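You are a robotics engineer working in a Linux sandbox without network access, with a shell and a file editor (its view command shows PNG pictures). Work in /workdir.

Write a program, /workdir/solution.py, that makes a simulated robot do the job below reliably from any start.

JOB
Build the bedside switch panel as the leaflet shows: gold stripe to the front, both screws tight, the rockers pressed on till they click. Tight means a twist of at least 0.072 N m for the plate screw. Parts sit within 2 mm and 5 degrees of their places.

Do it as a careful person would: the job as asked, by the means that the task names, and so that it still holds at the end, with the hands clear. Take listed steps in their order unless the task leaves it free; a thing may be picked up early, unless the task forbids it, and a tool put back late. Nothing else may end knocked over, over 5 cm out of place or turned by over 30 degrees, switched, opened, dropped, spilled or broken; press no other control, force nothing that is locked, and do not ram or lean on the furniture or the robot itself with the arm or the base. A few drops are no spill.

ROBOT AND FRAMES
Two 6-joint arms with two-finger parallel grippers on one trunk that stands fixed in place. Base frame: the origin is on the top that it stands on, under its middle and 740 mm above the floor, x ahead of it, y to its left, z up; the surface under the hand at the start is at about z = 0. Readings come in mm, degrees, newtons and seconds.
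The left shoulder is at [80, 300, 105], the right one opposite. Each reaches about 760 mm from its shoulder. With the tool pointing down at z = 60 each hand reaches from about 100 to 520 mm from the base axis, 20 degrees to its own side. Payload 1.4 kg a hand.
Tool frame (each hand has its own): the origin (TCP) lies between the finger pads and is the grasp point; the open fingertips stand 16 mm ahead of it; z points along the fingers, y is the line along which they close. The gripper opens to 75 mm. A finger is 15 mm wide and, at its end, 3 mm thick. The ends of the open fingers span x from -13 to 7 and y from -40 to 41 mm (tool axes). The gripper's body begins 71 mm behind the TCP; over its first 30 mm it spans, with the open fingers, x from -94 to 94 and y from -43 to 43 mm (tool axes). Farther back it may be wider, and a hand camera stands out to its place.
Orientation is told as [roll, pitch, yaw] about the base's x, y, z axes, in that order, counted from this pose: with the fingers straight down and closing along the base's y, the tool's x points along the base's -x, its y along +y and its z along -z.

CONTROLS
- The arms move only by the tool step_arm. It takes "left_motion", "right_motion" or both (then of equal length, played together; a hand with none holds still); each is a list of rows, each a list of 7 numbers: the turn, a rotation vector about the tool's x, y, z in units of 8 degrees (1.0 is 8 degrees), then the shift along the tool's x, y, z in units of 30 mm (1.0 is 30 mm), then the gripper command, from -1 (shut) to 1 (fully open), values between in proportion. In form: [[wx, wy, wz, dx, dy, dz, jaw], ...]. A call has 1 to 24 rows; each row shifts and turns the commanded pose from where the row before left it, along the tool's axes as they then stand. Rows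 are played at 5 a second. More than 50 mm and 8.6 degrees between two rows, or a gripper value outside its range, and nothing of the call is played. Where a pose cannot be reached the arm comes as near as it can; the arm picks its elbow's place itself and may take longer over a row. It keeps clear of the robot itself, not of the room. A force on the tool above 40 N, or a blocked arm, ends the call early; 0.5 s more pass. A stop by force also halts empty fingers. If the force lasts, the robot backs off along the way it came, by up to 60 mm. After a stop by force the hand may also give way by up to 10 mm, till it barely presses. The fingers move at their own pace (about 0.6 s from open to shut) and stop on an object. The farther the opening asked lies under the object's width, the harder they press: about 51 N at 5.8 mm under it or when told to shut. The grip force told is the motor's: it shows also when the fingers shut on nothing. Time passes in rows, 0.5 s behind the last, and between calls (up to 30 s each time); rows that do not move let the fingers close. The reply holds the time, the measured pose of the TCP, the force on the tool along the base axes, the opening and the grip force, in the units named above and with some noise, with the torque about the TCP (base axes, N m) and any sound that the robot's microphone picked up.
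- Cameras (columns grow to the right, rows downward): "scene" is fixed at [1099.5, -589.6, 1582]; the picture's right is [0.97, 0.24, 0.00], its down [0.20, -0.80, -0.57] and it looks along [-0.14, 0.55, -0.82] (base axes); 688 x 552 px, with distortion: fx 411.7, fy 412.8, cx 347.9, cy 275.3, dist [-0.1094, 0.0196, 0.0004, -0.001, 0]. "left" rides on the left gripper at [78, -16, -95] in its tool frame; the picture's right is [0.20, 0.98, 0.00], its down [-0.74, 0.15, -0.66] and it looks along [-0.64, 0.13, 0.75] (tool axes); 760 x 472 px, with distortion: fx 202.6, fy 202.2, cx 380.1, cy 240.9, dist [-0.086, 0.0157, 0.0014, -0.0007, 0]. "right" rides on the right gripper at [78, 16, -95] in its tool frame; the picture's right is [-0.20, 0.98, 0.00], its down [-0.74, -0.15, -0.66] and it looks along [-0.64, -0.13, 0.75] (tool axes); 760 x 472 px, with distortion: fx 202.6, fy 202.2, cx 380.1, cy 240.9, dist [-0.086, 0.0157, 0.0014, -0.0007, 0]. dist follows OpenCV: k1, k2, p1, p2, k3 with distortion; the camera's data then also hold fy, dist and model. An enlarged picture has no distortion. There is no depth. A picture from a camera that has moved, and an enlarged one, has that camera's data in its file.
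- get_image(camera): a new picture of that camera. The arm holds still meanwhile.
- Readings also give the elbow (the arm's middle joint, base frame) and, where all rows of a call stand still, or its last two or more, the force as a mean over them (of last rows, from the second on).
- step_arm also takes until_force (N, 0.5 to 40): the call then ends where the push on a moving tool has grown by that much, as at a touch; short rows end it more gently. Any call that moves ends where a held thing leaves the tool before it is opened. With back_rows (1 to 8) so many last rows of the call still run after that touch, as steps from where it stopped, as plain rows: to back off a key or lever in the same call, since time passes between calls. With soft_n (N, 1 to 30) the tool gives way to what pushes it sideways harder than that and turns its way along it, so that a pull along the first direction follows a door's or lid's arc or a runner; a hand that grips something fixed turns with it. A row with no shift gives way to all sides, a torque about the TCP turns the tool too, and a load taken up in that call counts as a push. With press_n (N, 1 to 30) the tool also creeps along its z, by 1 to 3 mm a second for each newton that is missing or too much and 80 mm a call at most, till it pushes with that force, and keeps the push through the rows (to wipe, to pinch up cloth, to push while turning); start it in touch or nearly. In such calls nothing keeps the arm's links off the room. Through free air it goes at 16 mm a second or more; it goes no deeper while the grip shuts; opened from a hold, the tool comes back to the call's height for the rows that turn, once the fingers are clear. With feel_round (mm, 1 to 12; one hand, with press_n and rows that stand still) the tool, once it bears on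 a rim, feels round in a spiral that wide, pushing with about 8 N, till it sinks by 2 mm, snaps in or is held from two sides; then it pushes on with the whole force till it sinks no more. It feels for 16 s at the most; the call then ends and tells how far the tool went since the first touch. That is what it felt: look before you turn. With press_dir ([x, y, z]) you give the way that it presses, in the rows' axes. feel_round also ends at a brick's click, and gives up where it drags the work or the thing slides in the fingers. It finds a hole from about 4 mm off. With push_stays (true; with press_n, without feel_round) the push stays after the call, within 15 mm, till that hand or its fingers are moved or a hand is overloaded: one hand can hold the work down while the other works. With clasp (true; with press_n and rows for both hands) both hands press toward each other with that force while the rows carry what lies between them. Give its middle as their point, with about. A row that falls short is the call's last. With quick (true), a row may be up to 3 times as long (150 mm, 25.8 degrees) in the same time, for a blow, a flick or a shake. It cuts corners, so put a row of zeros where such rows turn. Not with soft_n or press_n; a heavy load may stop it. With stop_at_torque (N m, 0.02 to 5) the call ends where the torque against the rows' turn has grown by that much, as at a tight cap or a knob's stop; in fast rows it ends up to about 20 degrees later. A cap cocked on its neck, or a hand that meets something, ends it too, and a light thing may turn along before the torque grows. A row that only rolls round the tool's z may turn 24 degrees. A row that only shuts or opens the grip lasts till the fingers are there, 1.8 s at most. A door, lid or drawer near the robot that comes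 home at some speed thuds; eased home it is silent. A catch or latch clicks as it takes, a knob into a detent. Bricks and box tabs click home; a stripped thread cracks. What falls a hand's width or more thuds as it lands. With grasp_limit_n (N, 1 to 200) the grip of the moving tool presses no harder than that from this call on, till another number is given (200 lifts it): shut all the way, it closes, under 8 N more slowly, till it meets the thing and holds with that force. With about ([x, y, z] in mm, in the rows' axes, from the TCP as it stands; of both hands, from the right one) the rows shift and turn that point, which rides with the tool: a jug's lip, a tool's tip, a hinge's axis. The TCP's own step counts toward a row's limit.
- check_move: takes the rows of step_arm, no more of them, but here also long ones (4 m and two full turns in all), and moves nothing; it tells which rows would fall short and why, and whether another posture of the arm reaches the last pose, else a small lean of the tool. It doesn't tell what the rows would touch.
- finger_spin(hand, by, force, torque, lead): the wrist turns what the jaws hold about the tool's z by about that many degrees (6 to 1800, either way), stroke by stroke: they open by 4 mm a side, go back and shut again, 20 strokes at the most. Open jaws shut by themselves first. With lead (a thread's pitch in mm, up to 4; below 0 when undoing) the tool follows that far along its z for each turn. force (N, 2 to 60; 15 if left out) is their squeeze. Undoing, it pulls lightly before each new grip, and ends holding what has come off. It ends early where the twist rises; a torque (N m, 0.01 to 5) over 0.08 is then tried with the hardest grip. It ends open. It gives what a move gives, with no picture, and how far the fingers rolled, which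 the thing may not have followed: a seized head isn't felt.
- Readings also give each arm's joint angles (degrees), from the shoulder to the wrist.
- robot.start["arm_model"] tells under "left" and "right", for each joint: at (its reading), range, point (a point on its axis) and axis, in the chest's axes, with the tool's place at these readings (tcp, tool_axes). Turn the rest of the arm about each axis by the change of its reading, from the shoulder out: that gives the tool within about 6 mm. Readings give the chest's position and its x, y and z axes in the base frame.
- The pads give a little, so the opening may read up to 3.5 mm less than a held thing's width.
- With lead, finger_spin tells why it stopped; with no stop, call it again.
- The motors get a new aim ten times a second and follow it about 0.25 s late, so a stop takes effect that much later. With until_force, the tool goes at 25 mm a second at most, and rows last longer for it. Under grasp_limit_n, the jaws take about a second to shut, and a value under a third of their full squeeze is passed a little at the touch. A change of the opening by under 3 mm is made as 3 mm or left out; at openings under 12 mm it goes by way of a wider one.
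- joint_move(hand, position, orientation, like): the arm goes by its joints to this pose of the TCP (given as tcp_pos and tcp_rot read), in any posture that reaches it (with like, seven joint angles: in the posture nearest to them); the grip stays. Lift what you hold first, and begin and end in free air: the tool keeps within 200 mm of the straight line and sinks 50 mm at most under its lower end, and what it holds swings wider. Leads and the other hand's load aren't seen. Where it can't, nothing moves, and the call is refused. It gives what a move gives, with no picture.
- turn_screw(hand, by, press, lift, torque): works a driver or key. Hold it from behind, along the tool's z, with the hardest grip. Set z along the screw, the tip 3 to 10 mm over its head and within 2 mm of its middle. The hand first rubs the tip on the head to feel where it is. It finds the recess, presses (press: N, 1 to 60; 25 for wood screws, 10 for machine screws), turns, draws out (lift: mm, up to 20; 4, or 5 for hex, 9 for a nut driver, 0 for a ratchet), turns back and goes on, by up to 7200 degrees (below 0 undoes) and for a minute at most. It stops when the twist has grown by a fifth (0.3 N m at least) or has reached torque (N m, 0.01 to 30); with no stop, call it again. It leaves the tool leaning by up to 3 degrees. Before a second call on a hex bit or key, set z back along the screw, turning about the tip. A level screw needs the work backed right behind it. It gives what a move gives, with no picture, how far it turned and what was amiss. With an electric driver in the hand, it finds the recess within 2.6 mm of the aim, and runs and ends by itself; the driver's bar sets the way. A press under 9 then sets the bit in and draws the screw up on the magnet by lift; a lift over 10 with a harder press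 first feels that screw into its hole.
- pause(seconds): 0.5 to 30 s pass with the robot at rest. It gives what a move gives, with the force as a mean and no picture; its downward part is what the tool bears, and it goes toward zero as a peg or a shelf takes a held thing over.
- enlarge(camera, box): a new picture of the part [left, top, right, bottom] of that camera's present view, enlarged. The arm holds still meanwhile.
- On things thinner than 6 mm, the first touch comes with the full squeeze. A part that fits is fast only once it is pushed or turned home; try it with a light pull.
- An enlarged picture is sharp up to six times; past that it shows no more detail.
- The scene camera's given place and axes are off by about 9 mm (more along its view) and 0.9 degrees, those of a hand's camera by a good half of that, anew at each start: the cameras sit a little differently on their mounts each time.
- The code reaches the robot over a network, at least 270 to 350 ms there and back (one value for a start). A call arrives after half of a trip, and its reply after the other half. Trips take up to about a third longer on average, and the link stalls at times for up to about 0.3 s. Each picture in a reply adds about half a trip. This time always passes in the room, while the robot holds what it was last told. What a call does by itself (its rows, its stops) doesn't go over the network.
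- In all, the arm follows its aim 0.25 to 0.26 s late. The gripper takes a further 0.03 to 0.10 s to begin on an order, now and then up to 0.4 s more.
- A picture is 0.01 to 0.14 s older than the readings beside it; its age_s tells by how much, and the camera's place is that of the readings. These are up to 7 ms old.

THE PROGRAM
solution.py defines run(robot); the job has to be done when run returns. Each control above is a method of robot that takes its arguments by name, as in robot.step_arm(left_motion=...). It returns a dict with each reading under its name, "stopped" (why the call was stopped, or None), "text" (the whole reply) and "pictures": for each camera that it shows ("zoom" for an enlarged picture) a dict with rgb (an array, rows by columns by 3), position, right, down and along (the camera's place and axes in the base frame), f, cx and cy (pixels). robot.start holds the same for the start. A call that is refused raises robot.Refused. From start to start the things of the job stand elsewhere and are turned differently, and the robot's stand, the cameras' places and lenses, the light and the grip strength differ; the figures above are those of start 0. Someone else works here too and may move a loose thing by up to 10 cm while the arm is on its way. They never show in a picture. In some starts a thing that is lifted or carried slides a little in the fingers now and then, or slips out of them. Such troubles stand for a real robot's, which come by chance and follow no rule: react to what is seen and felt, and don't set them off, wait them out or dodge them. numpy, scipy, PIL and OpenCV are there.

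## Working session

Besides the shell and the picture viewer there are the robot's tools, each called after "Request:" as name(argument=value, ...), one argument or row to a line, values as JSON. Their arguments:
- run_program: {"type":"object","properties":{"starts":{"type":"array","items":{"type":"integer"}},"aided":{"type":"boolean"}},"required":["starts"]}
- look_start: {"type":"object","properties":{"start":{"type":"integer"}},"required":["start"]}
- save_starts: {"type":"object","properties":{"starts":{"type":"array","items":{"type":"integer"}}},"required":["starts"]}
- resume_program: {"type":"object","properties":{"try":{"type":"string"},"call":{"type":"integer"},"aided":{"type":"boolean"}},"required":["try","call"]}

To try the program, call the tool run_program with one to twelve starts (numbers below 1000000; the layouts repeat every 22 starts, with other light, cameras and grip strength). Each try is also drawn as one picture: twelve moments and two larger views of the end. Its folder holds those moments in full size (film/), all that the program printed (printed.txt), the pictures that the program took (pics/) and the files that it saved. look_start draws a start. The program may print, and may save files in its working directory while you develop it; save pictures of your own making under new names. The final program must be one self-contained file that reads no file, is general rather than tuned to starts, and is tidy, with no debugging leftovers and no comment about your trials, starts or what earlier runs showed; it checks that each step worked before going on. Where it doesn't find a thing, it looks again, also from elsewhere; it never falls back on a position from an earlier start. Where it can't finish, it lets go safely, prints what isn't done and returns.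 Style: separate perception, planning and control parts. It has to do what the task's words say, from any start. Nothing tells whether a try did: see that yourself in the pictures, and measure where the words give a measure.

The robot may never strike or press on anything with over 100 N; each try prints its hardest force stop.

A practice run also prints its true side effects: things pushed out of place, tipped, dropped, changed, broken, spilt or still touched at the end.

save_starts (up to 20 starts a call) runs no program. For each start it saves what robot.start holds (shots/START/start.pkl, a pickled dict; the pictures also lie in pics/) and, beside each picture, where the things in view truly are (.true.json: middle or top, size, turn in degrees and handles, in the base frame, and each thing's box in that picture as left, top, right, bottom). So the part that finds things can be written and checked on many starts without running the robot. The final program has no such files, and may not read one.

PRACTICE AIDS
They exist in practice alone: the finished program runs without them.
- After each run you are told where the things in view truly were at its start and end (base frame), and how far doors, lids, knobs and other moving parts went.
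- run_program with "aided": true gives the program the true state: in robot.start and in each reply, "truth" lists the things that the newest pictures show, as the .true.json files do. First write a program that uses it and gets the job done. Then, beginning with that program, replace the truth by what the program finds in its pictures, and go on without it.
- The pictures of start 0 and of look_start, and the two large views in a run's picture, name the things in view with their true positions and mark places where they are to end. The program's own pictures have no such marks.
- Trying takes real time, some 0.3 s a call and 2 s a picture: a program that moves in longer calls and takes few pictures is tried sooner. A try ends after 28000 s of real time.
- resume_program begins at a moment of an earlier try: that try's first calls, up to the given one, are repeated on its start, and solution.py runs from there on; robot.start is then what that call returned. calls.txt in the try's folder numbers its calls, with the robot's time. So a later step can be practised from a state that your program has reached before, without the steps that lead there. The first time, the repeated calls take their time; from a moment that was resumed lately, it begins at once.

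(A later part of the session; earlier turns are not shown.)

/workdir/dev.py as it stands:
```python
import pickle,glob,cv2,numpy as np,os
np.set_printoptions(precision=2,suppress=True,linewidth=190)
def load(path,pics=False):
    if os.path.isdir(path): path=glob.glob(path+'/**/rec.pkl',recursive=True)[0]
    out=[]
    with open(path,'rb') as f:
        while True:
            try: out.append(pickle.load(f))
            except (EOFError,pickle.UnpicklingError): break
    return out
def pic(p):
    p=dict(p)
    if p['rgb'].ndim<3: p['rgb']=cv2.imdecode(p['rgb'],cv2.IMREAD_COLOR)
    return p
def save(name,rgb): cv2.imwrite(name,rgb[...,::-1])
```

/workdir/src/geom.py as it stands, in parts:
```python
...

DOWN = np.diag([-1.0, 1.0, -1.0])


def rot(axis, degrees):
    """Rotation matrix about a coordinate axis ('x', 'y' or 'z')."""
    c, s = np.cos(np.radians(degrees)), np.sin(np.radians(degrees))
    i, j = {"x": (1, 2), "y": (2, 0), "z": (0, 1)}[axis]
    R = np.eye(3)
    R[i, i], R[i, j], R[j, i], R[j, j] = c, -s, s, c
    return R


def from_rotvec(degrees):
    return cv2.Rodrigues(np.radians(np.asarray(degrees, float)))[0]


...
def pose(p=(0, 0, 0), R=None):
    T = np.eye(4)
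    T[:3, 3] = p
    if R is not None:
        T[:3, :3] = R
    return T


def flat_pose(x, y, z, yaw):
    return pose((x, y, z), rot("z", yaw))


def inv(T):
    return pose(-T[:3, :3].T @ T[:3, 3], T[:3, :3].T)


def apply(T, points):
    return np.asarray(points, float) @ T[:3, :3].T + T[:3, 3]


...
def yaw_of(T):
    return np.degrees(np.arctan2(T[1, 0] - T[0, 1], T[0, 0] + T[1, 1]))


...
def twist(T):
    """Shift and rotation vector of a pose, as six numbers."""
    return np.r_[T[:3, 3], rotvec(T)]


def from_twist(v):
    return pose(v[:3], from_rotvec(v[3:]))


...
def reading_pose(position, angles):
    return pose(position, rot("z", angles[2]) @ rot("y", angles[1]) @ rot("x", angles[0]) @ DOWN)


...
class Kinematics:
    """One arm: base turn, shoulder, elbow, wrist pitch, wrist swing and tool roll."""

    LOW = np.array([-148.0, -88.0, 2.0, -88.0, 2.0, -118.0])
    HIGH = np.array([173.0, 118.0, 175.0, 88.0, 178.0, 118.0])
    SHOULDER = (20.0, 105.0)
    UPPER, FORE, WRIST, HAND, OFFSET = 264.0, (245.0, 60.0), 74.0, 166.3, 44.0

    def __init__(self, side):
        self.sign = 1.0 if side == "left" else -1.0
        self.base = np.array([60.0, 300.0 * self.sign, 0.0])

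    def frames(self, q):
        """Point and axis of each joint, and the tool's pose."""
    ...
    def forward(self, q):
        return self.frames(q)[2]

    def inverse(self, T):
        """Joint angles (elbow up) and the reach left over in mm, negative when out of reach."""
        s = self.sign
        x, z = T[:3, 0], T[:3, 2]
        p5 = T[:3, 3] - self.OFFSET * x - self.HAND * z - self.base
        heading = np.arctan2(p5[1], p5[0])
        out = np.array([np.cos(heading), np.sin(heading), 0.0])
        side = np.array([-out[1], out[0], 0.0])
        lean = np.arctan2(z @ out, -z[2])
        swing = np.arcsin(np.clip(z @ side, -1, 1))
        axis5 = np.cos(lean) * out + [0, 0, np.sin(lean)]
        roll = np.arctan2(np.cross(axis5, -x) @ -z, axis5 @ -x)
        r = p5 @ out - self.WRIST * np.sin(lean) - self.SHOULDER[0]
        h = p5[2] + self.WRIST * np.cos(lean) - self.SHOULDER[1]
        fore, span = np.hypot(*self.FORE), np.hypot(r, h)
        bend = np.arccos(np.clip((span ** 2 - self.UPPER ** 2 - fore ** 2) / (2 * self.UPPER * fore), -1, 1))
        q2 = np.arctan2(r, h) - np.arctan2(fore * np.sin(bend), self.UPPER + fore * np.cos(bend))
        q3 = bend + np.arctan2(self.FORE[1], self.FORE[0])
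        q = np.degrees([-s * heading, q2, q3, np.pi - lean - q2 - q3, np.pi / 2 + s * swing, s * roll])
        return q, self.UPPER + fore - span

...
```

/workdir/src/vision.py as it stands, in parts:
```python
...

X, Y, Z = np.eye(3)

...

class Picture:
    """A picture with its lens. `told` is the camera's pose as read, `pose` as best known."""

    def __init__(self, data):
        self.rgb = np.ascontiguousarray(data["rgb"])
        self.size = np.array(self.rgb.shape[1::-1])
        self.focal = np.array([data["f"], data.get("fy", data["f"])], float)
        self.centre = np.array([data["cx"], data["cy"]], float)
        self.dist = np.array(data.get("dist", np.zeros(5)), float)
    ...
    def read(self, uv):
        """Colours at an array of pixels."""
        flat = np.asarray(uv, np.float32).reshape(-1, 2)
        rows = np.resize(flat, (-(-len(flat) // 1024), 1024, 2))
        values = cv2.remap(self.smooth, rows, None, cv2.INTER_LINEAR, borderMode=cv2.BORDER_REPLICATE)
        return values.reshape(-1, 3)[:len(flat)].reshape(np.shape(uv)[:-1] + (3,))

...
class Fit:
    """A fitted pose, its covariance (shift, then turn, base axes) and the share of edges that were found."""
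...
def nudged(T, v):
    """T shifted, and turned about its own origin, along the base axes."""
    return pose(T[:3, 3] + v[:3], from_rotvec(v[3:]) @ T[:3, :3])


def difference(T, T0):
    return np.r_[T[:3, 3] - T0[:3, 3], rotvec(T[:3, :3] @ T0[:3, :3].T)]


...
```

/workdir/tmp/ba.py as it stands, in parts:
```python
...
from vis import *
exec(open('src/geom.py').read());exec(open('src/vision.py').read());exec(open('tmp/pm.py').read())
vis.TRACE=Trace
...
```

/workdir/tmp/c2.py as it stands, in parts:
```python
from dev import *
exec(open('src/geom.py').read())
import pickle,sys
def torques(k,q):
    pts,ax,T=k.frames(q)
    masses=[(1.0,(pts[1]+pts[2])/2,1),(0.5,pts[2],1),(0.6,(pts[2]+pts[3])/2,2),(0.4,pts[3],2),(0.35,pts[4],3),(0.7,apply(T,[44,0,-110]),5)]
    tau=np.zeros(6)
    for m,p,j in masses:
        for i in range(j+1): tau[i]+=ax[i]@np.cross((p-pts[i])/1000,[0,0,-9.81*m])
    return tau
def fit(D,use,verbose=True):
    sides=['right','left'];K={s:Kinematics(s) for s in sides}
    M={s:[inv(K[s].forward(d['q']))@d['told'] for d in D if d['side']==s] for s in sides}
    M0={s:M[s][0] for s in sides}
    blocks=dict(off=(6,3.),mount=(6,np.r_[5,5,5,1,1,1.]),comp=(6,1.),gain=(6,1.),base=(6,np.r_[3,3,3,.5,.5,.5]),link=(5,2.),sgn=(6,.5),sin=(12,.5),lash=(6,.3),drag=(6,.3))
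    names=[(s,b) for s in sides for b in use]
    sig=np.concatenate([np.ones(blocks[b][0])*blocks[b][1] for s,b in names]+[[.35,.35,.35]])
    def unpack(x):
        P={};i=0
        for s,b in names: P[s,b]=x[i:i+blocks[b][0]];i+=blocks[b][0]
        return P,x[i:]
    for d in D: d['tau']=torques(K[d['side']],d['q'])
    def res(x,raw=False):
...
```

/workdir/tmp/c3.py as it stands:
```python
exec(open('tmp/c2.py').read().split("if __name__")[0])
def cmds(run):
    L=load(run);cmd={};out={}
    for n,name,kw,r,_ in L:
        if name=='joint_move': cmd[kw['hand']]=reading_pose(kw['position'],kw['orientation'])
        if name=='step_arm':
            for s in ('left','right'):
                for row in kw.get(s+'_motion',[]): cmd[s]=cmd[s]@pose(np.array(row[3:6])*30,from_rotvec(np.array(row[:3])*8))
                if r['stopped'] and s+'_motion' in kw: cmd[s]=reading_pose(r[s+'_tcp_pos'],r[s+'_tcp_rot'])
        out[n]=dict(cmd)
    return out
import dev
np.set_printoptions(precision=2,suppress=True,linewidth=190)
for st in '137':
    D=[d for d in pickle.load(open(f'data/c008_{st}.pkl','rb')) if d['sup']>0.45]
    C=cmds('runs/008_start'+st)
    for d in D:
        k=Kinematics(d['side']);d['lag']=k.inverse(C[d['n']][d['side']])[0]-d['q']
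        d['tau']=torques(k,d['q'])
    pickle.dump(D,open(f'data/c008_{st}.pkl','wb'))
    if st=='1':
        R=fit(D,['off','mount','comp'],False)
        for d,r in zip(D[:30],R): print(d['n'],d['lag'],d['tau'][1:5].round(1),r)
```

```bash
cd /workdir && cat > tmp/a8.py <<'E'
exec(open('tmp/c3.py').read().split("import dev")[0])
run='runs/005_start1';s='right'
L=load(run);C=cmds(run);k=Kinematics(s);A=[];Y=[]
for n,name,kw,r,_ in L:
    if name=='step_arm':
        q=k.inverse(reading_pose(r[s+'_tcp_pos'],r[s+'_tcp_rot']))[0];lag=k.inverse(C[n][s])[0]-q
        A.append(np.r_[lag,1]);Y.append(np.r_[r[s+'_wrist_force'],r[s+'_torque']])
A=np.array(A);Y=np.array(Y);x=np.linalg.lstsq(A,Y,rcond=None)[0];print(x.T,(Y-A@x).std(0),Y.std(0));print(np.corrcoef(A[:,:6].T))
P,ax,T=k.frames(q);J=np.array([np.r_[np.cross(ax[i],(T[:3,3]-P[i])/1000),ax[i]] for i in range(6)])
print(-np.linalg.inv(J)@np.diag([80,80,80,10,10,10])*np.pi/180)
print(-np.linalg.pinv(J[:,:3])@np.diag([80,80,80,10,10,10])*np.pi/180)
print(L[20][3]['text'])
E
./py tmp/a8.py
```

```text
[[ 1.7  -1.2   1.56 -0.37 -0.71 -0.22  0.02]
 [-1.17 -0.08  0.07  0.15 -0.02  0.06  0.07]
 [ 0.57  0.11  1.16 -0.23 -0.22 -0.05 -0.08]
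 [-0.01  0.   -0.01 -0.01  0.04 -0.   -0.  ]
 [ 0.02  0.   -0.01 -0.05 -0.01 -0.   -0.  ]
 [ 0.02  0.   -0.   -0.   -0.    0.03 -0.  ]] [0.83 0.51 0.61 0.02 0.02 0.02] [2.29 0.59 1.15 0.03 0.03 0.03]
[[ 1.    0.2  -0.18  0.26  0.48  0.68]
 [ 0.2   1.   -0.78  0.81 -0.02  0.11]
 [-0.18 -0.78  1.   -0.92  0.   -0.15]
 [ 0.26  0.81 -0.92  1.    0.01  0.2 ]
 [ 0.48 -0.02  0.    0.01  1.    0.26]
 [ 0.68  0.11 -0.15  0.2   0.26  1.  ]]
[[-0.01 -5.9   8.56 -0.33  0.   -0.  ]
 [-3.63  0.02 -0.03  0.    0.01 -0.45]
 [ 0.   -0.09  5.66 -0.7   0.    0.  ]
 [ 0.6  -0.    0.   -0.    0.17  0.08]
 [-0.   -1.41  1.79 -0.22 -0.   -0.  ]
 [-0.17 -0.01  0.01 -0.   -0.    0.15]]
[[-0.01 -1.1   2.48  0.42  0.    0.  ]
 [-3.28 -0.   -0.    0.    0.2  -0.05]
 [ 0.    3.32  1.34 -0.16  0.   -0.  ]]
time_s: 24.2
left_tcp_pos: [398.6, 292.8, 114.0]
left_tcp_rot: [-0.9, 0.5, 0.3]
left_wrist_force: [-0.3, 0.2, 0.2]
left_torque: [0.02, 0.02, 0.01]
left_width: 75.0
left_grasp_force: 0.0
left_joint angles: [0.7, 25.2, 0.0, 76.3, 78.9, 89.1, 1.0]
left_elbow: [192.0, 297.9, 344.0]
right_tcp_pos: [392.9, -296.2, 105.1]
right_tcp_rot: [0.6, 1.8, -0.4]
right_wrist_force: [-1.3, 1.1, 0.1]
right_torque: [0.03, 0.04, -0.01]
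right_width: 75.0
right_grasp_force: 0.1
right_joint angles: [0.3, 25.1, 0.0, 78.7, 78.0, 89.3, 0.7]
right_elbow: [191.9, -299.2, 343.9]
right joints allow a turn about the tool's z of: [120.0, -120.0]
chest position: [0.0, -0.1, 104.9]
chest axes: [[1.0, 0.0, 0.0], [0.0, 1.0, 0.0], [0.0, 0.0, 1.0]]
```

```bash
cd /workdir && sed -i "s/apply(T,\[44,0,-110\])/apply(T,[-38,0,-100])/" tmp/c2.py && cat > tmp/c4.py <<'E'
exec(open('tmp/c2.py').read().split("if __name__")[0])
for st in '137':
    D=pickle.load(open(f'data/c008_{st}.pkl','rb'))
    fit(D,['off','mount','comp','lash','base','sgn'])
E
OMP_NUM_THREADS=1 ./py tmp/c4.py | grep -v "mount')"
```

```text
['off', 'mount', 'comp', 'lash', 'base', 'sgn'] rms [0.34 0.4  0.24 0.06 0.05 0.06] med [0.19 0.17 0.12 0.04 0.03 0.03]
    ('right', 'off') [ 0.22 -0.06  0.1  -2.79 -0.3  -2.15]
    ('right', 'comp') [0.   0.04 0.05 0.22 0.48 0.01]
    ('right', 'lash') [-0.16 -0.04 -0.04 -0.04 -0.06 -0.06]
    ('right', 'base') [-7.61 -0.71 -0.89 -0.13 -0.9   0.01]
    ('right', 'sgn') [-0.   -0.    0.   -0.03  0.06  0.07]
    ('left', 'off') [-0.23 -0.08  0.29  1.42  0.04  1.32]
    ('left', 'comp') [-0.    0.06  0.01  0.46  0.33  0.03]
    ('left', 'lash') [-0.2  -0.09 -0.02 -0.01 -0.07 -0.07]
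    ('left', 'base') [ 7.72 -0.26 -1.58 -0.11 -0.81  0.01]
    ('left', 'sgn') [-0.   -0.    0.01  0.33  0.15  0.15]
    box [0.01 0.01 0.52]
['off', 'mount', 'comp', 'lash', 'base', 'sgn'] rms [0.42 0.53 0.25 0.07 0.06 0.06] med [0.19 0.17 0.1  0.05 0.03 0.04]
    ('right', 'off') [ 0.14  0.06 -0.32  0.92 -0.12 -1.82]
    ('right', 'comp') [0.   0.05 0.07 0.37 0.24 0.01]
    ('right', 'lash') [-0.19 -0.06  0.02 -0.03 -0.09 -0.11]
    ('right', 'base') [ 6.14 -0.82 -1.71 -0.   -0.73  0.  ]
    ('right', 'sgn') [-0.    0.   -0.01  0.14  0.12  0.06]
    ('left', 'off') [-0.06  0.84 -0.41  4.31  0.19 -1.57]
    ('left', 'comp') [-0.    0.06  0.08  0.49  0.42  0.02]
    ('left', 'lash') [-0.19 -0.09  0.04  0.   -0.08 -0.05]
    ('left', 'base') [19.91 -0.56 -2.69 -0.06 -1.39  0.  ]
    ('left', 'sgn') [ 0.    0.02 -0.01  0.39  0.13  0.11]
    box [ 0.08  0.03 -0.12]
['off', 'mount', 'comp', 'lash', 'base', 'sgn'] rms [0.31 0.52 0.19 0.04 0.05 0.06] med [0.22 0.26 0.12 0.03 0.03 0.04]
    ('right', 'off') [ 0.16  0.25  0.21 -0.71  0.79  0.39]
    ('right', 'comp') [0.   0.04 0.01 0.39 0.29 0.01]
    ('right', 'lash') [-0.16 -0.04 -0.01 -0.03 -0.06 -0.07]
    ('right', 'base') [-1.24  0.76  0.35 -0.12 -0.85  0.  ]
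    ('right', 'sgn') [-0.    0.01  0.01 -0.02  0.08  0.07]
    ('left', 'off') [ 0.62 -0.55 -0.23  0.62  1.48 -1.99]
    ('left', 'comp') [-0.    0.05  0.07  0.28 -0.2   0.02]
    ('left', 'lash') [-0.19 -0.07 -0.04 -0.06 -0.06 -0.07]
    ('left', 'base') [ 3.45 -1.7  -1.99 -0.21 -0.28 -0.02]
    ('left', 'sgn') [ 0.   -0.02 -0.01  0.1   0.19  0.1 ]
    box [-0.01  0.01  0.22]
```

```bash
cd /workdir && ./py - <<'E'
s=open('tmp/c2.py').read()
s=s.replace("lash=(6,.3),","lash=(6,.3),tcp=(3,3.),world=(3,3.),toolt=(3,10.),wt=(3,10.),")
s=s.replace("            E=C@","""            Pp,ax,Tt=k.frames(q)
            G=pose(Tt[:3,3]+g('wt')+Tt[:3,:3]@g('toolt'),from_rotvec(g('tcp')@ax[3:]+g('world')))@pose(-Tt[:3,3])
            C=G@C
            E=C@""")
open('tmp/c2.py','w').write(s)
E
cat > tmp/c4.py <<'E'
exec(open('tmp/c2.py').read().split("if __name__")[0])
for st in '13':
    D=pickle.load(open(f'data/c008_{st}.pkl','rb'))
    fit(D,['off','mount','comp','lash','sgn','tcp'])
    fit(D,['off','mount','comp','lash','sgn','tcp','world','wt'])
E
OMP_NUM_THREADS=1 ./py tmp/c4.py | grep -v "\(mount\|lash\|sgn\|comp\)')"
```

```text
['off', 'mount', 'comp', 'lash', 'sgn', 'tcp'] rms [0.42 0.53 0.57 0.14 0.07 0.06] med [0.22 0.31 0.29 0.09 0.05 0.04]
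    ('right', 'off') [ 0.99 -0.92  0.97 -2.04 -0.25 -0.89]
    ('right', 'tcp') [-0.95  0.33 -1.57]
    ('left', 'off') [-0.94 -0.32 -0.73  0.58  0.    0.33]
    ('left', 'tcp') [0.64 0.21 0.94]
    box [3.73 1.52 1.33]
['off', 'mount', 'comp', 'lash', 'sgn', 'tcp', 'world', 'wt'] rms [0.31 0.41 0.37 0.07 0.04 0.06] med [0.24 0.22 0.17 0.05 0.02 0.03]
    ('right', 'off') [-0.39 -0.3  -1.   -2.64 -0.52 -1.78]
    ('right', 'tcp') [ 0.78  0.1  -0.03]
    ('right', 'world') [-0.24 -1.14  0.42]
    ('right', 'wt') [-13.52   3.5    0.49]
    ('left', 'off') [ 0.07 -0.98 -0.2   1.33  0.11  0.41]
    ('left', 'tcp') [ 1.2  -0.03  1.12]
    ('left', 'world') [-0.25 -0.94 -0.08]
    ('left', 'wt') [ 7.21  2.29 -2.26]
    box [-0.   -0.01  0.16]
['off', 'mount', 'comp', 'lash', 'sgn', 'tcp'] rms [0.41 0.61 0.67 0.16 0.09 0.07] med [0.14 0.29 0.47 0.1  0.04 0.04]
    ('right', 'off') [ 1.14 -0.71  0.87  0.75 -0.22 -0.69]
    ('right', 'tcp') [-0.28  0.34 -1.45]
    ('left', 'off') [-1.02  1.01  1.99  4.43  0.44 -0.19]
    ('left', 'tcp') [-0.67  0.26 -1.56]
    box [13.81 -0.11  0.89]
['off', 'mount', 'comp', 'lash', 'sgn', 'tcp', 'world', 'wt'] rms [0.38 0.54 0.45 0.08 0.07 0.06] med [0.14 0.26 0.26 0.05 0.04 0.03]
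    ('right', 'off') [ 0.28 -0.89 -0.6   0.79 -0.12 -0.7 ]
    ('right', 'tcp') [ 1.32 -0.09 -1.21]
    ('right', 'world') [ 0.08 -1.08 -0.1 ]
    ('right', 'wt') [ 4.81 -2.05 -2.55]
    ('left', 'off') [-0.11  0.8   0.85  4.47  0.56 -0.93]
    ('left', 'tcp') [ 0.8  -0.48 -0.69]
    ('left', 'world') [-0.06 -1.52  0.03]
    ('left', 'wt') [15.77 -1.77  0.42]
    box [ 0.02  0.   -0.02]
```

```bash
cd /workdir && cat > src/calib.py <<'E'


class Calibration:
    """What one arm's readings leave out: joint offsets, give and play, the seat of the base and of the camera."""

    # Rows: offsets (deg), give (deg per N m), play with the motor's push, play with gravity, base, camera.
    MEAN = np.array([[0, 0, 0, 0, 0, 0], [0, 0.05, 0.04, 0.35, 0.3, 0.02], [-0.18, -0.06, -0.01, -0.03, -0.07, -0.07],
                     [0, 0, 0, 0.15, 0.12, 0.08], [0, 0, -1, 0, -0.8, 0], [0, 0, 0, 0, 0, 0]], float)
    SPREAD = np.array([[0.5, 0.6, 0.6, 3.0, 1.5, 2.0], [0.01, 0.02, 0.03, 0.12, 0.15, 0.1], [0.03] * 6,
                       [0.01, 0.01, 0.01, 0.15, 0.06, 0.05], [12, 5, 4, 0.2, 0.35, 0.05], [4, 4, 4, 0.6, 0.6, 0.6]])
    JITTER = np.array([0.07, 0.03, 0.03, 0.07, 0.05, 0.05])

    def __init__(self, kinematics, mount):
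        self.kinematics, self.mount = kinematics, mount
        self.values = self.MEAN.copy()
        self.covariance = np.diag(self.SPREAD.ravel() ** 2)

    def terms(self, q, lag):
        load = self.kinematics.gravity(q)
        return np.array([np.ones(6), load, np.tanh(lag / 0.2), np.tanh(load / 0.05)])

    def error(self, q, lag):
        """True joint angles less the read ones; lag is how far the command leads each joint."""
        return (self.terms(q, lag) * self.values[:4]).sum(0)

    @property
    def seat(self):
        foot = pose(self.kinematics.base)
        return foot @ from_twist(self.values[4]) @ inv(foot)

    @property
    def lens(self):
        """The camera's pose in the tool's frame."""
        return self.mount @ from_twist(self.values[5])

    def tool(self, q, lag=np.zeros(6)):
        return self.seat @ self.kinematics.forward(q + self.error(q, lag))

    def joints(self, T):
        """The joint readings that put the tool truly at T."""
        q = self.kinematics.inverse(inv(self.seat) @ T)[0]
        return q - self.error(q - self.values[0], np.zeros(6))

    def slopes(self, q, lag, point):
        """How a point that rides with the camera moves and turns with each of the 36 values."""
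        terms, seat = self.terms(q, lag), self.seat
        pivots, axes, tool = self.kinematics.frames(q + (terms * self.values[:4]).sum(0))
        camera = seat @ tool @ self.lens
        joints = turning(apply(seat, pivots), axes @ seat[:3, :3].T, point)
        return np.hstack([joints * t for t in terms] + [moving(pose(self.kinematics.base), point), moving(camera, point)])

    def doubt(self, q, lag, point):
        """Covariance of the pose of a thing at this point, as the camera would see it."""
        J = self.slopes(q, lag, point)
        return J @ self.covariance @ J.T + (J[:, :6] * self.JITTER ** 2) @ J[:, :6].T


def turning(pivots, axes, point):
    """Shift and turn (6 x n) at a point for one degree about each axis."""
    return np.hstack([np.cross(axes, point - pivots) * np.pi / 180, axes]).T


def moving(T, point):
    """Shift and turn (6 x 6) at a point for a millimetre along, and a degree about, each axis of T."""
    return np.hstack([np.vstack([T[:3, :3], np.zeros((3, 3))]), turning(T[:3, 3], T[:3, :3].T, point)])


class Survey:
    """Adjusts an arm's calibration, and the places of the things it has seen, to all of its sightings."""

    FLOOR = np.diag([0.2, 0.2, 0.2, 0.06, 0.06, 0.04]) ** 2
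    LEVEL = np.array([300.0, 300.0, 0.15, 0.05, 0.05, 100.0])

    def __init__(self, calibration):
        self.calibration = calibration
        self.places, self.firsts, self.sightings, self.grips = {}, {}, [], []

    def add(self, key, level, shot, fit):
        """A thing that lies flat at this level, and has not moved since it got this key, was fitted in a shot."""
        if key not in self.places:
            self.places[key] = self.firsts[key] = flat_pose(*fit.pose[:2, 3], level, yaw_of(fit.pose))
        self.sightings.append((key, shot.q, shot.lag, inv(shot.camera) @ fit.pose, fit.covariance))

    def add_fingers(self, lens, fit):
        """The fingers were fitted in the tool's frame, with the camera taken to sit at `lens`."""
        self.grips.append((inv(lens) @ fit.pose, fit.covariance + np.diag([0.3, 0.15, 0.3, 0.15, 0.3, 0.2]) ** 2))

    def adjust(self, rounds=3):
        c, keys = self.calibration, list(self.places)
        size = 36 + 6 * len(keys)
        for _ in range(rounds):
            weights = np.r_[c.SPREAD.ravel(), np.tile(self.LEVEL, len(keys))] ** -2.0
            away = np.concatenate([(c.values - c.MEAN).ravel()] + [difference(self.places[k], self.firsts[k]) for k in keys])
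            normal, pull = np.diag(weights), -weights * away
            for columns, J, misfit, covariance in self.equations(keys):
                W = np.linalg.inv(covariance)
                W /= max(1.0, np.sqrt(misfit @ W @ misfit / 16.0))
                normal[np.ix_(columns, columns)] += J.T @ W @ J
                pull[columns] -= J.T @ W @ misfit
            covariance = np.linalg.solve(normal, np.eye(size))
            step = covariance @ pull
            c.values, c.covariance = c.values + step[:36].reshape(6, 6), covariance[:36, :36]
            for i, key in enumerate(keys):
                self.places[key] = nudged(self.places[key], step[36 + 6 * i:42 + 6 * i])

    def equations(self, keys):
        c = self.calibration
        home = np.array([0.0, 25.0, 76.0, 79.0, 90.0, 0.0])
        at = c.tool(home)[:3, 3]
        yield np.arange(30), c.slopes(home, np.zeros(6), at)[:3, :30], at - c.kinematics.forward(home)[:3, 3], 9.0 * np.eye(3)
        for seen, covariance in self.grips:
            yield np.arange(30, 36), moving(c.lens, np.zeros(3)), twist(c.lens @ seen), covariance
        for key, q, lag, seen, covariance in self.sightings:
            T = c.tool(q, lag) @ c.lens @ seen
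            J = c.slopes(q, lag, T[:3, 3])
            columns = np.r_[:36, 36 + 6 * keys.index(key) + np.arange(6)]
            noise = 4 * covariance + self.FLOOR + (J[:, :6] * c.JITTER ** 2) @ J[:, :6].T
            yield columns, np.hstack([J, -np.eye(6)]), difference(T, self.places[key]), noise
E
./py - <<'E'
s=open('src/geom.py').read()
s=s.replace('''    def inverse(self, T):''','''    def gravity(self, q):
        """Rough torque of the links' weight on each joint, in N m."""
        points, axes, tool = self.frames(q)
        centres = np.array([points[1], (points[1] + 2 * points[2]) / 3, (points[2] + 2 * points[3]) / 3,
                            points[4], points[4], apply(tool, (-38, 0, -100))])
        pulls = np.cumsum((self.MASSES[:, None] * centres)[::-1], 0)[::-1] - np.cumsum(self.MASSES[::-1])[::-1, None] * points
        return dot(np.cross(pulls, (0, 0, -0.00981)), axes)

    def inverse(self, T):''')
s=s.replace("    SHOULDER = (20.0","    MASSES = np.array([0.0, 1.5, 1.0, 0.35, 0.0, 0.7])\n    SHOULDER = (20.0")
s=s.replace('''DOWN = np.diag([-1.0, 1.0, -1.0])
''','''DOWN = np.diag([-1.0, 1.0, -1.0])
X, Y, Z = np.eye(3)


def unit(v):
    return v / (np.linalg.norm(v, axis=-1, keepdims=True) + 1e-12)


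def dot(a, b):
    return np.einsum("...i,...i->...", a, b)
''')
open('src/geom.py','w').write(s)
v=open('src/vision.py').read()
a=v.index('X, Y, Z = np.eye(3)');b=v.index('class Picture')
open('src/vision.py','w').write(v[:a]+'\n'+v[b:])
E
cat > tmp/c5.py <<'E'
exec(open('tmp/c2.py').read().split("if __name__")[0]);exec(open('src/vision.py').read());exec(open('src/calib.py').read())
class O: pass
for st in '137':
  D=pickle.load(open(f'data/c008_{st}.pkl','rb'))
  for s in ('right','left'):
    k=Kinematics(s);E=[d for d in D if d['side']==s]
    for n in (3,6,30):
      c=Calibration(k,inv(k.forward(E[0]['q']))@E[0]['told']);sv=Survey(c);A=[]
      for d in E:
        o=O();o.q=k.inverse(d['told']@inv(c.mount))[0];o.lag=d['lag'];o.camera=d['told'];A.append(o)
      for d,o in list(zip(E,A))[:n]: sv.add('box',0,o,Fit(d['T'],d['cov'],1,1))
      t=time.time();sv.adjust(4);t=time.time()-t
      R=np.array([difference(c.tool(o.q,o.lag)@c.lens@inv(o.camera)@d['T'],sv.places['box']) for d,o in zip(E,A)])
      home=np.array([0.0, 25.0, 76.0, 79.0, 90.0, 0.0])
      print(st,s,n,'rms',np.sqrt((R**2).mean(0)),'box',difference(sv.places['box'],E[0]['B'])[[0,1,5]],'home',c.tool(home)[:3,3]-k.forward(home)[:3,3],'off',c.values[0],'mnt',c.values[5],round(t,2))
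print(k.gravity(d['q']),d['tau'])
E
OMP_NUM_THREADS=1 ./py tmp/c5.py
```

```text
1 right 3 rms [0.96 0.95 0.47 0.09 0.05 0.07] box [-1.13 -0.97  0.38] home [ 0.63 -0.21 -2.67] off [ 0.04  0.05  0.05 -3.05 -0.23 -2.22] mnt [-1.17 -2.3   4.91 -0.23 -0.11 -0.29] 0.02
1 right 6 rms [0.52 0.73 0.56 0.07 0.07 0.07] box [-0.85 -0.68  0.39] home [ 0.6  -0.17 -0.93] off [ 0.03  0.02  0.11 -3.03 -0.28 -2.23] mnt [-1.33 -3.55  6.27 -0.26 -0.16 -0.32] 0.02
1 right 30 rms [0.4  0.57 0.3  0.07 0.05 0.07] box [-0.43 -0.18  0.33] home [ 0.62 -0.19  0.05] off [ 0.02  0.27  0.03 -3.01 -0.27 -2.2 ] mnt [-1.49 -4.61  7.14 -0.27 -0.16 -0.31] 0.05
1 left 3 rms [0.31 0.5  0.33 0.07 0.07 0.05] box [-0.73 -1.16  0.08] home [-0.52 -0.25  1.59] off [-0.04 -0.11 -0.    1.73 -0.    1.6 ] mnt [ 2.25  0.33 -6.73 -0.37 -0.16 -0.47] 0.01
1 left 6 rms [0.31 0.31 0.24 0.05 0.05 0.05] box [-0.16 -0.88  0.33] home [-0.49 -0.24  1.23] off [-0.04 -0.08  0.16  1.49  0.07  1.81] mnt [ 2.18  0.52 -6.61 -0.43 -0.09 -0.42] 0.02
1 left 30 rms [0.29 0.25 0.19 0.05 0.04 0.05] box [-0.07 -0.62  0.38] home [-0.53 -0.21  0.9 ] off [-0.05 -0.01  0.04  1.71  0.05  1.82] mnt [ 2.25  0.85 -6.57 -0.44 -0.07 -0.42] 0.05
3 right 3 rms [0.73 0.8  0.36 0.05 0.05 0.08] box [-0.62 -0.17 -0.34] home [-0.33 -0.19  0.53] off [ 0.03 -0.03 -0.13  1.03 -0.12 -1.59] mnt [ 3.86  1.13  2.76  0.23 -0.28 -0.68] 0.01
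3 right 6 rms [0.62 0.75 0.31 0.05 0.05 0.08] box [-1.13  0.09 -0.24] home [-0.29 -0.23  0.51] off [ 0.03  0.05 -0.11  0.9  -0.1  -1.67] mnt [ 4.15  1.1   2.7   0.21 -0.27 -0.7 ] 0.02
3 right 30 rms [0.54 0.65 0.32 0.06 0.04 0.08] box [-1.01  0.25 -0.28] home [-0.29 -0.15  0.4 ] off [ 0.05  0.06 -0.05  0.84 -0.14 -1.64] mnt [ 4.35  1.31  2.83  0.19 -0.27 -0.7 ] 0.05
3 left 3 rms [0.55 0.49 0.69 0.14 0.11 0.06] box [-0.38 -0.76 -0.17] home [-1.17  0.56  2.61] off [ 0.09  0.16  0.16  4.32  0.5  -1.48] mnt [-2.64 -0.74  0.92 -0.26  0.06  0.42] 0.01
3 left 6 rms [0.59 0.51 0.42 0.11 0.09 0.06] box [-1.27 -0.92 -0.33] home [-1.21  0.39  2.17] off [ 0.06  0.15  0.25  4.29  0.27 -1.62] mnt [-2.77 -0.33  0.   -0.25  0.05  0.43] 0.02
3 left 30 rms [0.38 0.37 0.24 0.08 0.06 0.06] box [-2.37 -1.48 -0.3 ] home [-1.13  0.33  1.92] off [ 0.06  0.67 -0.15  4.33  0.17 -1.58] mnt [-2.89 -0.21  0.38 -0.27  0.05  0.43] 0.05
7 right 3 rms [0.5  0.51 0.3  0.07 0.09 0.07] box [-0.05 -1.09 -0.08] home [ 0.06 -0.4   0.76] off [ 0.07  0.08 -0.09 -0.6   0.81  0.52] mnt [-2.41  4.18  1.25  1.04  0.17  0.36] 0.01
7 right 6 rms [0.39 0.36 0.28 0.04 0.05 0.06] box [ 0.06 -0.99  0.09] home [ 0.08 -0.41  0.61] off [ 0.08  0.29 -0.18 -0.62  0.81  0.37] mnt [-3.03  4.29  1.21  1.    0.23  0.44] 0.02
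7 right 30 rms [0.22 0.29 0.19 0.03 0.03 0.06] box [ 0.27 -0.5   0.12] home [ 0.09 -0.39  0.58] off [ 0.08  0.47 -0.02 -0.85  0.79  0.36] mnt [-3.3   4.35  1.64  0.98  0.25  0.47] 0.05
7 left 3 rms [0.9  0.77 0.57 0.07 0.07 0.12] box [0.65 1.2  0.78] home [-0.11  1.12  0.2 ] off [ 0.18  0.    0.07  0.07  1.26 -2.09] mnt [ 2.16 -4.09 -2.6  -0.1  -0.08  0.11] 0.01
7 left 6 rms [0.86 0.89 0.41 0.05 0.08 0.1 ] box [0.67 1.62 0.89] home [-0.09  1.23 -0.33] off [ 0.19  0.04  0.2  -0.13  1.41 -2.05] mnt [ 2.04 -3.87 -3.32 -0.12 -0.11  0.09] 0.02
7 left 30 rms [0.51 0.69 0.16 0.04 0.06 0.08] box [1.64 1.17 0.71] home [-0.17  1.29  0.57] off [ 0.22 -0.44  0.35  0.09  1.41 -2.26] mnt [ 2.07 -3.94 -1.61 -0.03 -0.1   0.12] 0.04
[0.   5.38 4.62 0.38 0.1  0.01] [ 0.    5.4   4.64  0.32 -0.42  0.16]
```

```bash
cd /workdir && ls && wc -l src/*.py tmp/*.py
```

```text
data
dev.py
mk.sh
montage.py
pics
py
runs
shots
show.py
solution.py
src
start0
tmp
vis.py
  118 src/calib.py
   21 src/devlog.py
  168 src/geom.py
  328 src/vision.py
   18 tmp/a6.py
   16 tmp/a7.py
   12 tmp/a8.py
   57 tmp/ba.py
    8 tmp/ba1.py
   14 tmp/ba2.py
   44 tmp/base0.py
   21 tmp/c1.py
   49 tmp/c2.py
   23 tmp/c3.py
    5 tmp/c4.py
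   16 tmp/c5.py
   18 tmp/e1.py
   34 tmp/e2.py
   20 tmp/e3.py
   37 tmp/e4.py
   14 tmp/e5.py
   31 tmp/e6.py
   24 tmp/f1.py
   41 tmp/f2.py
   24 tmp/k.py
   10 tmp/l1.py
   67 tmp/pm.py
   21 tmp/top.py
 1259 total
```

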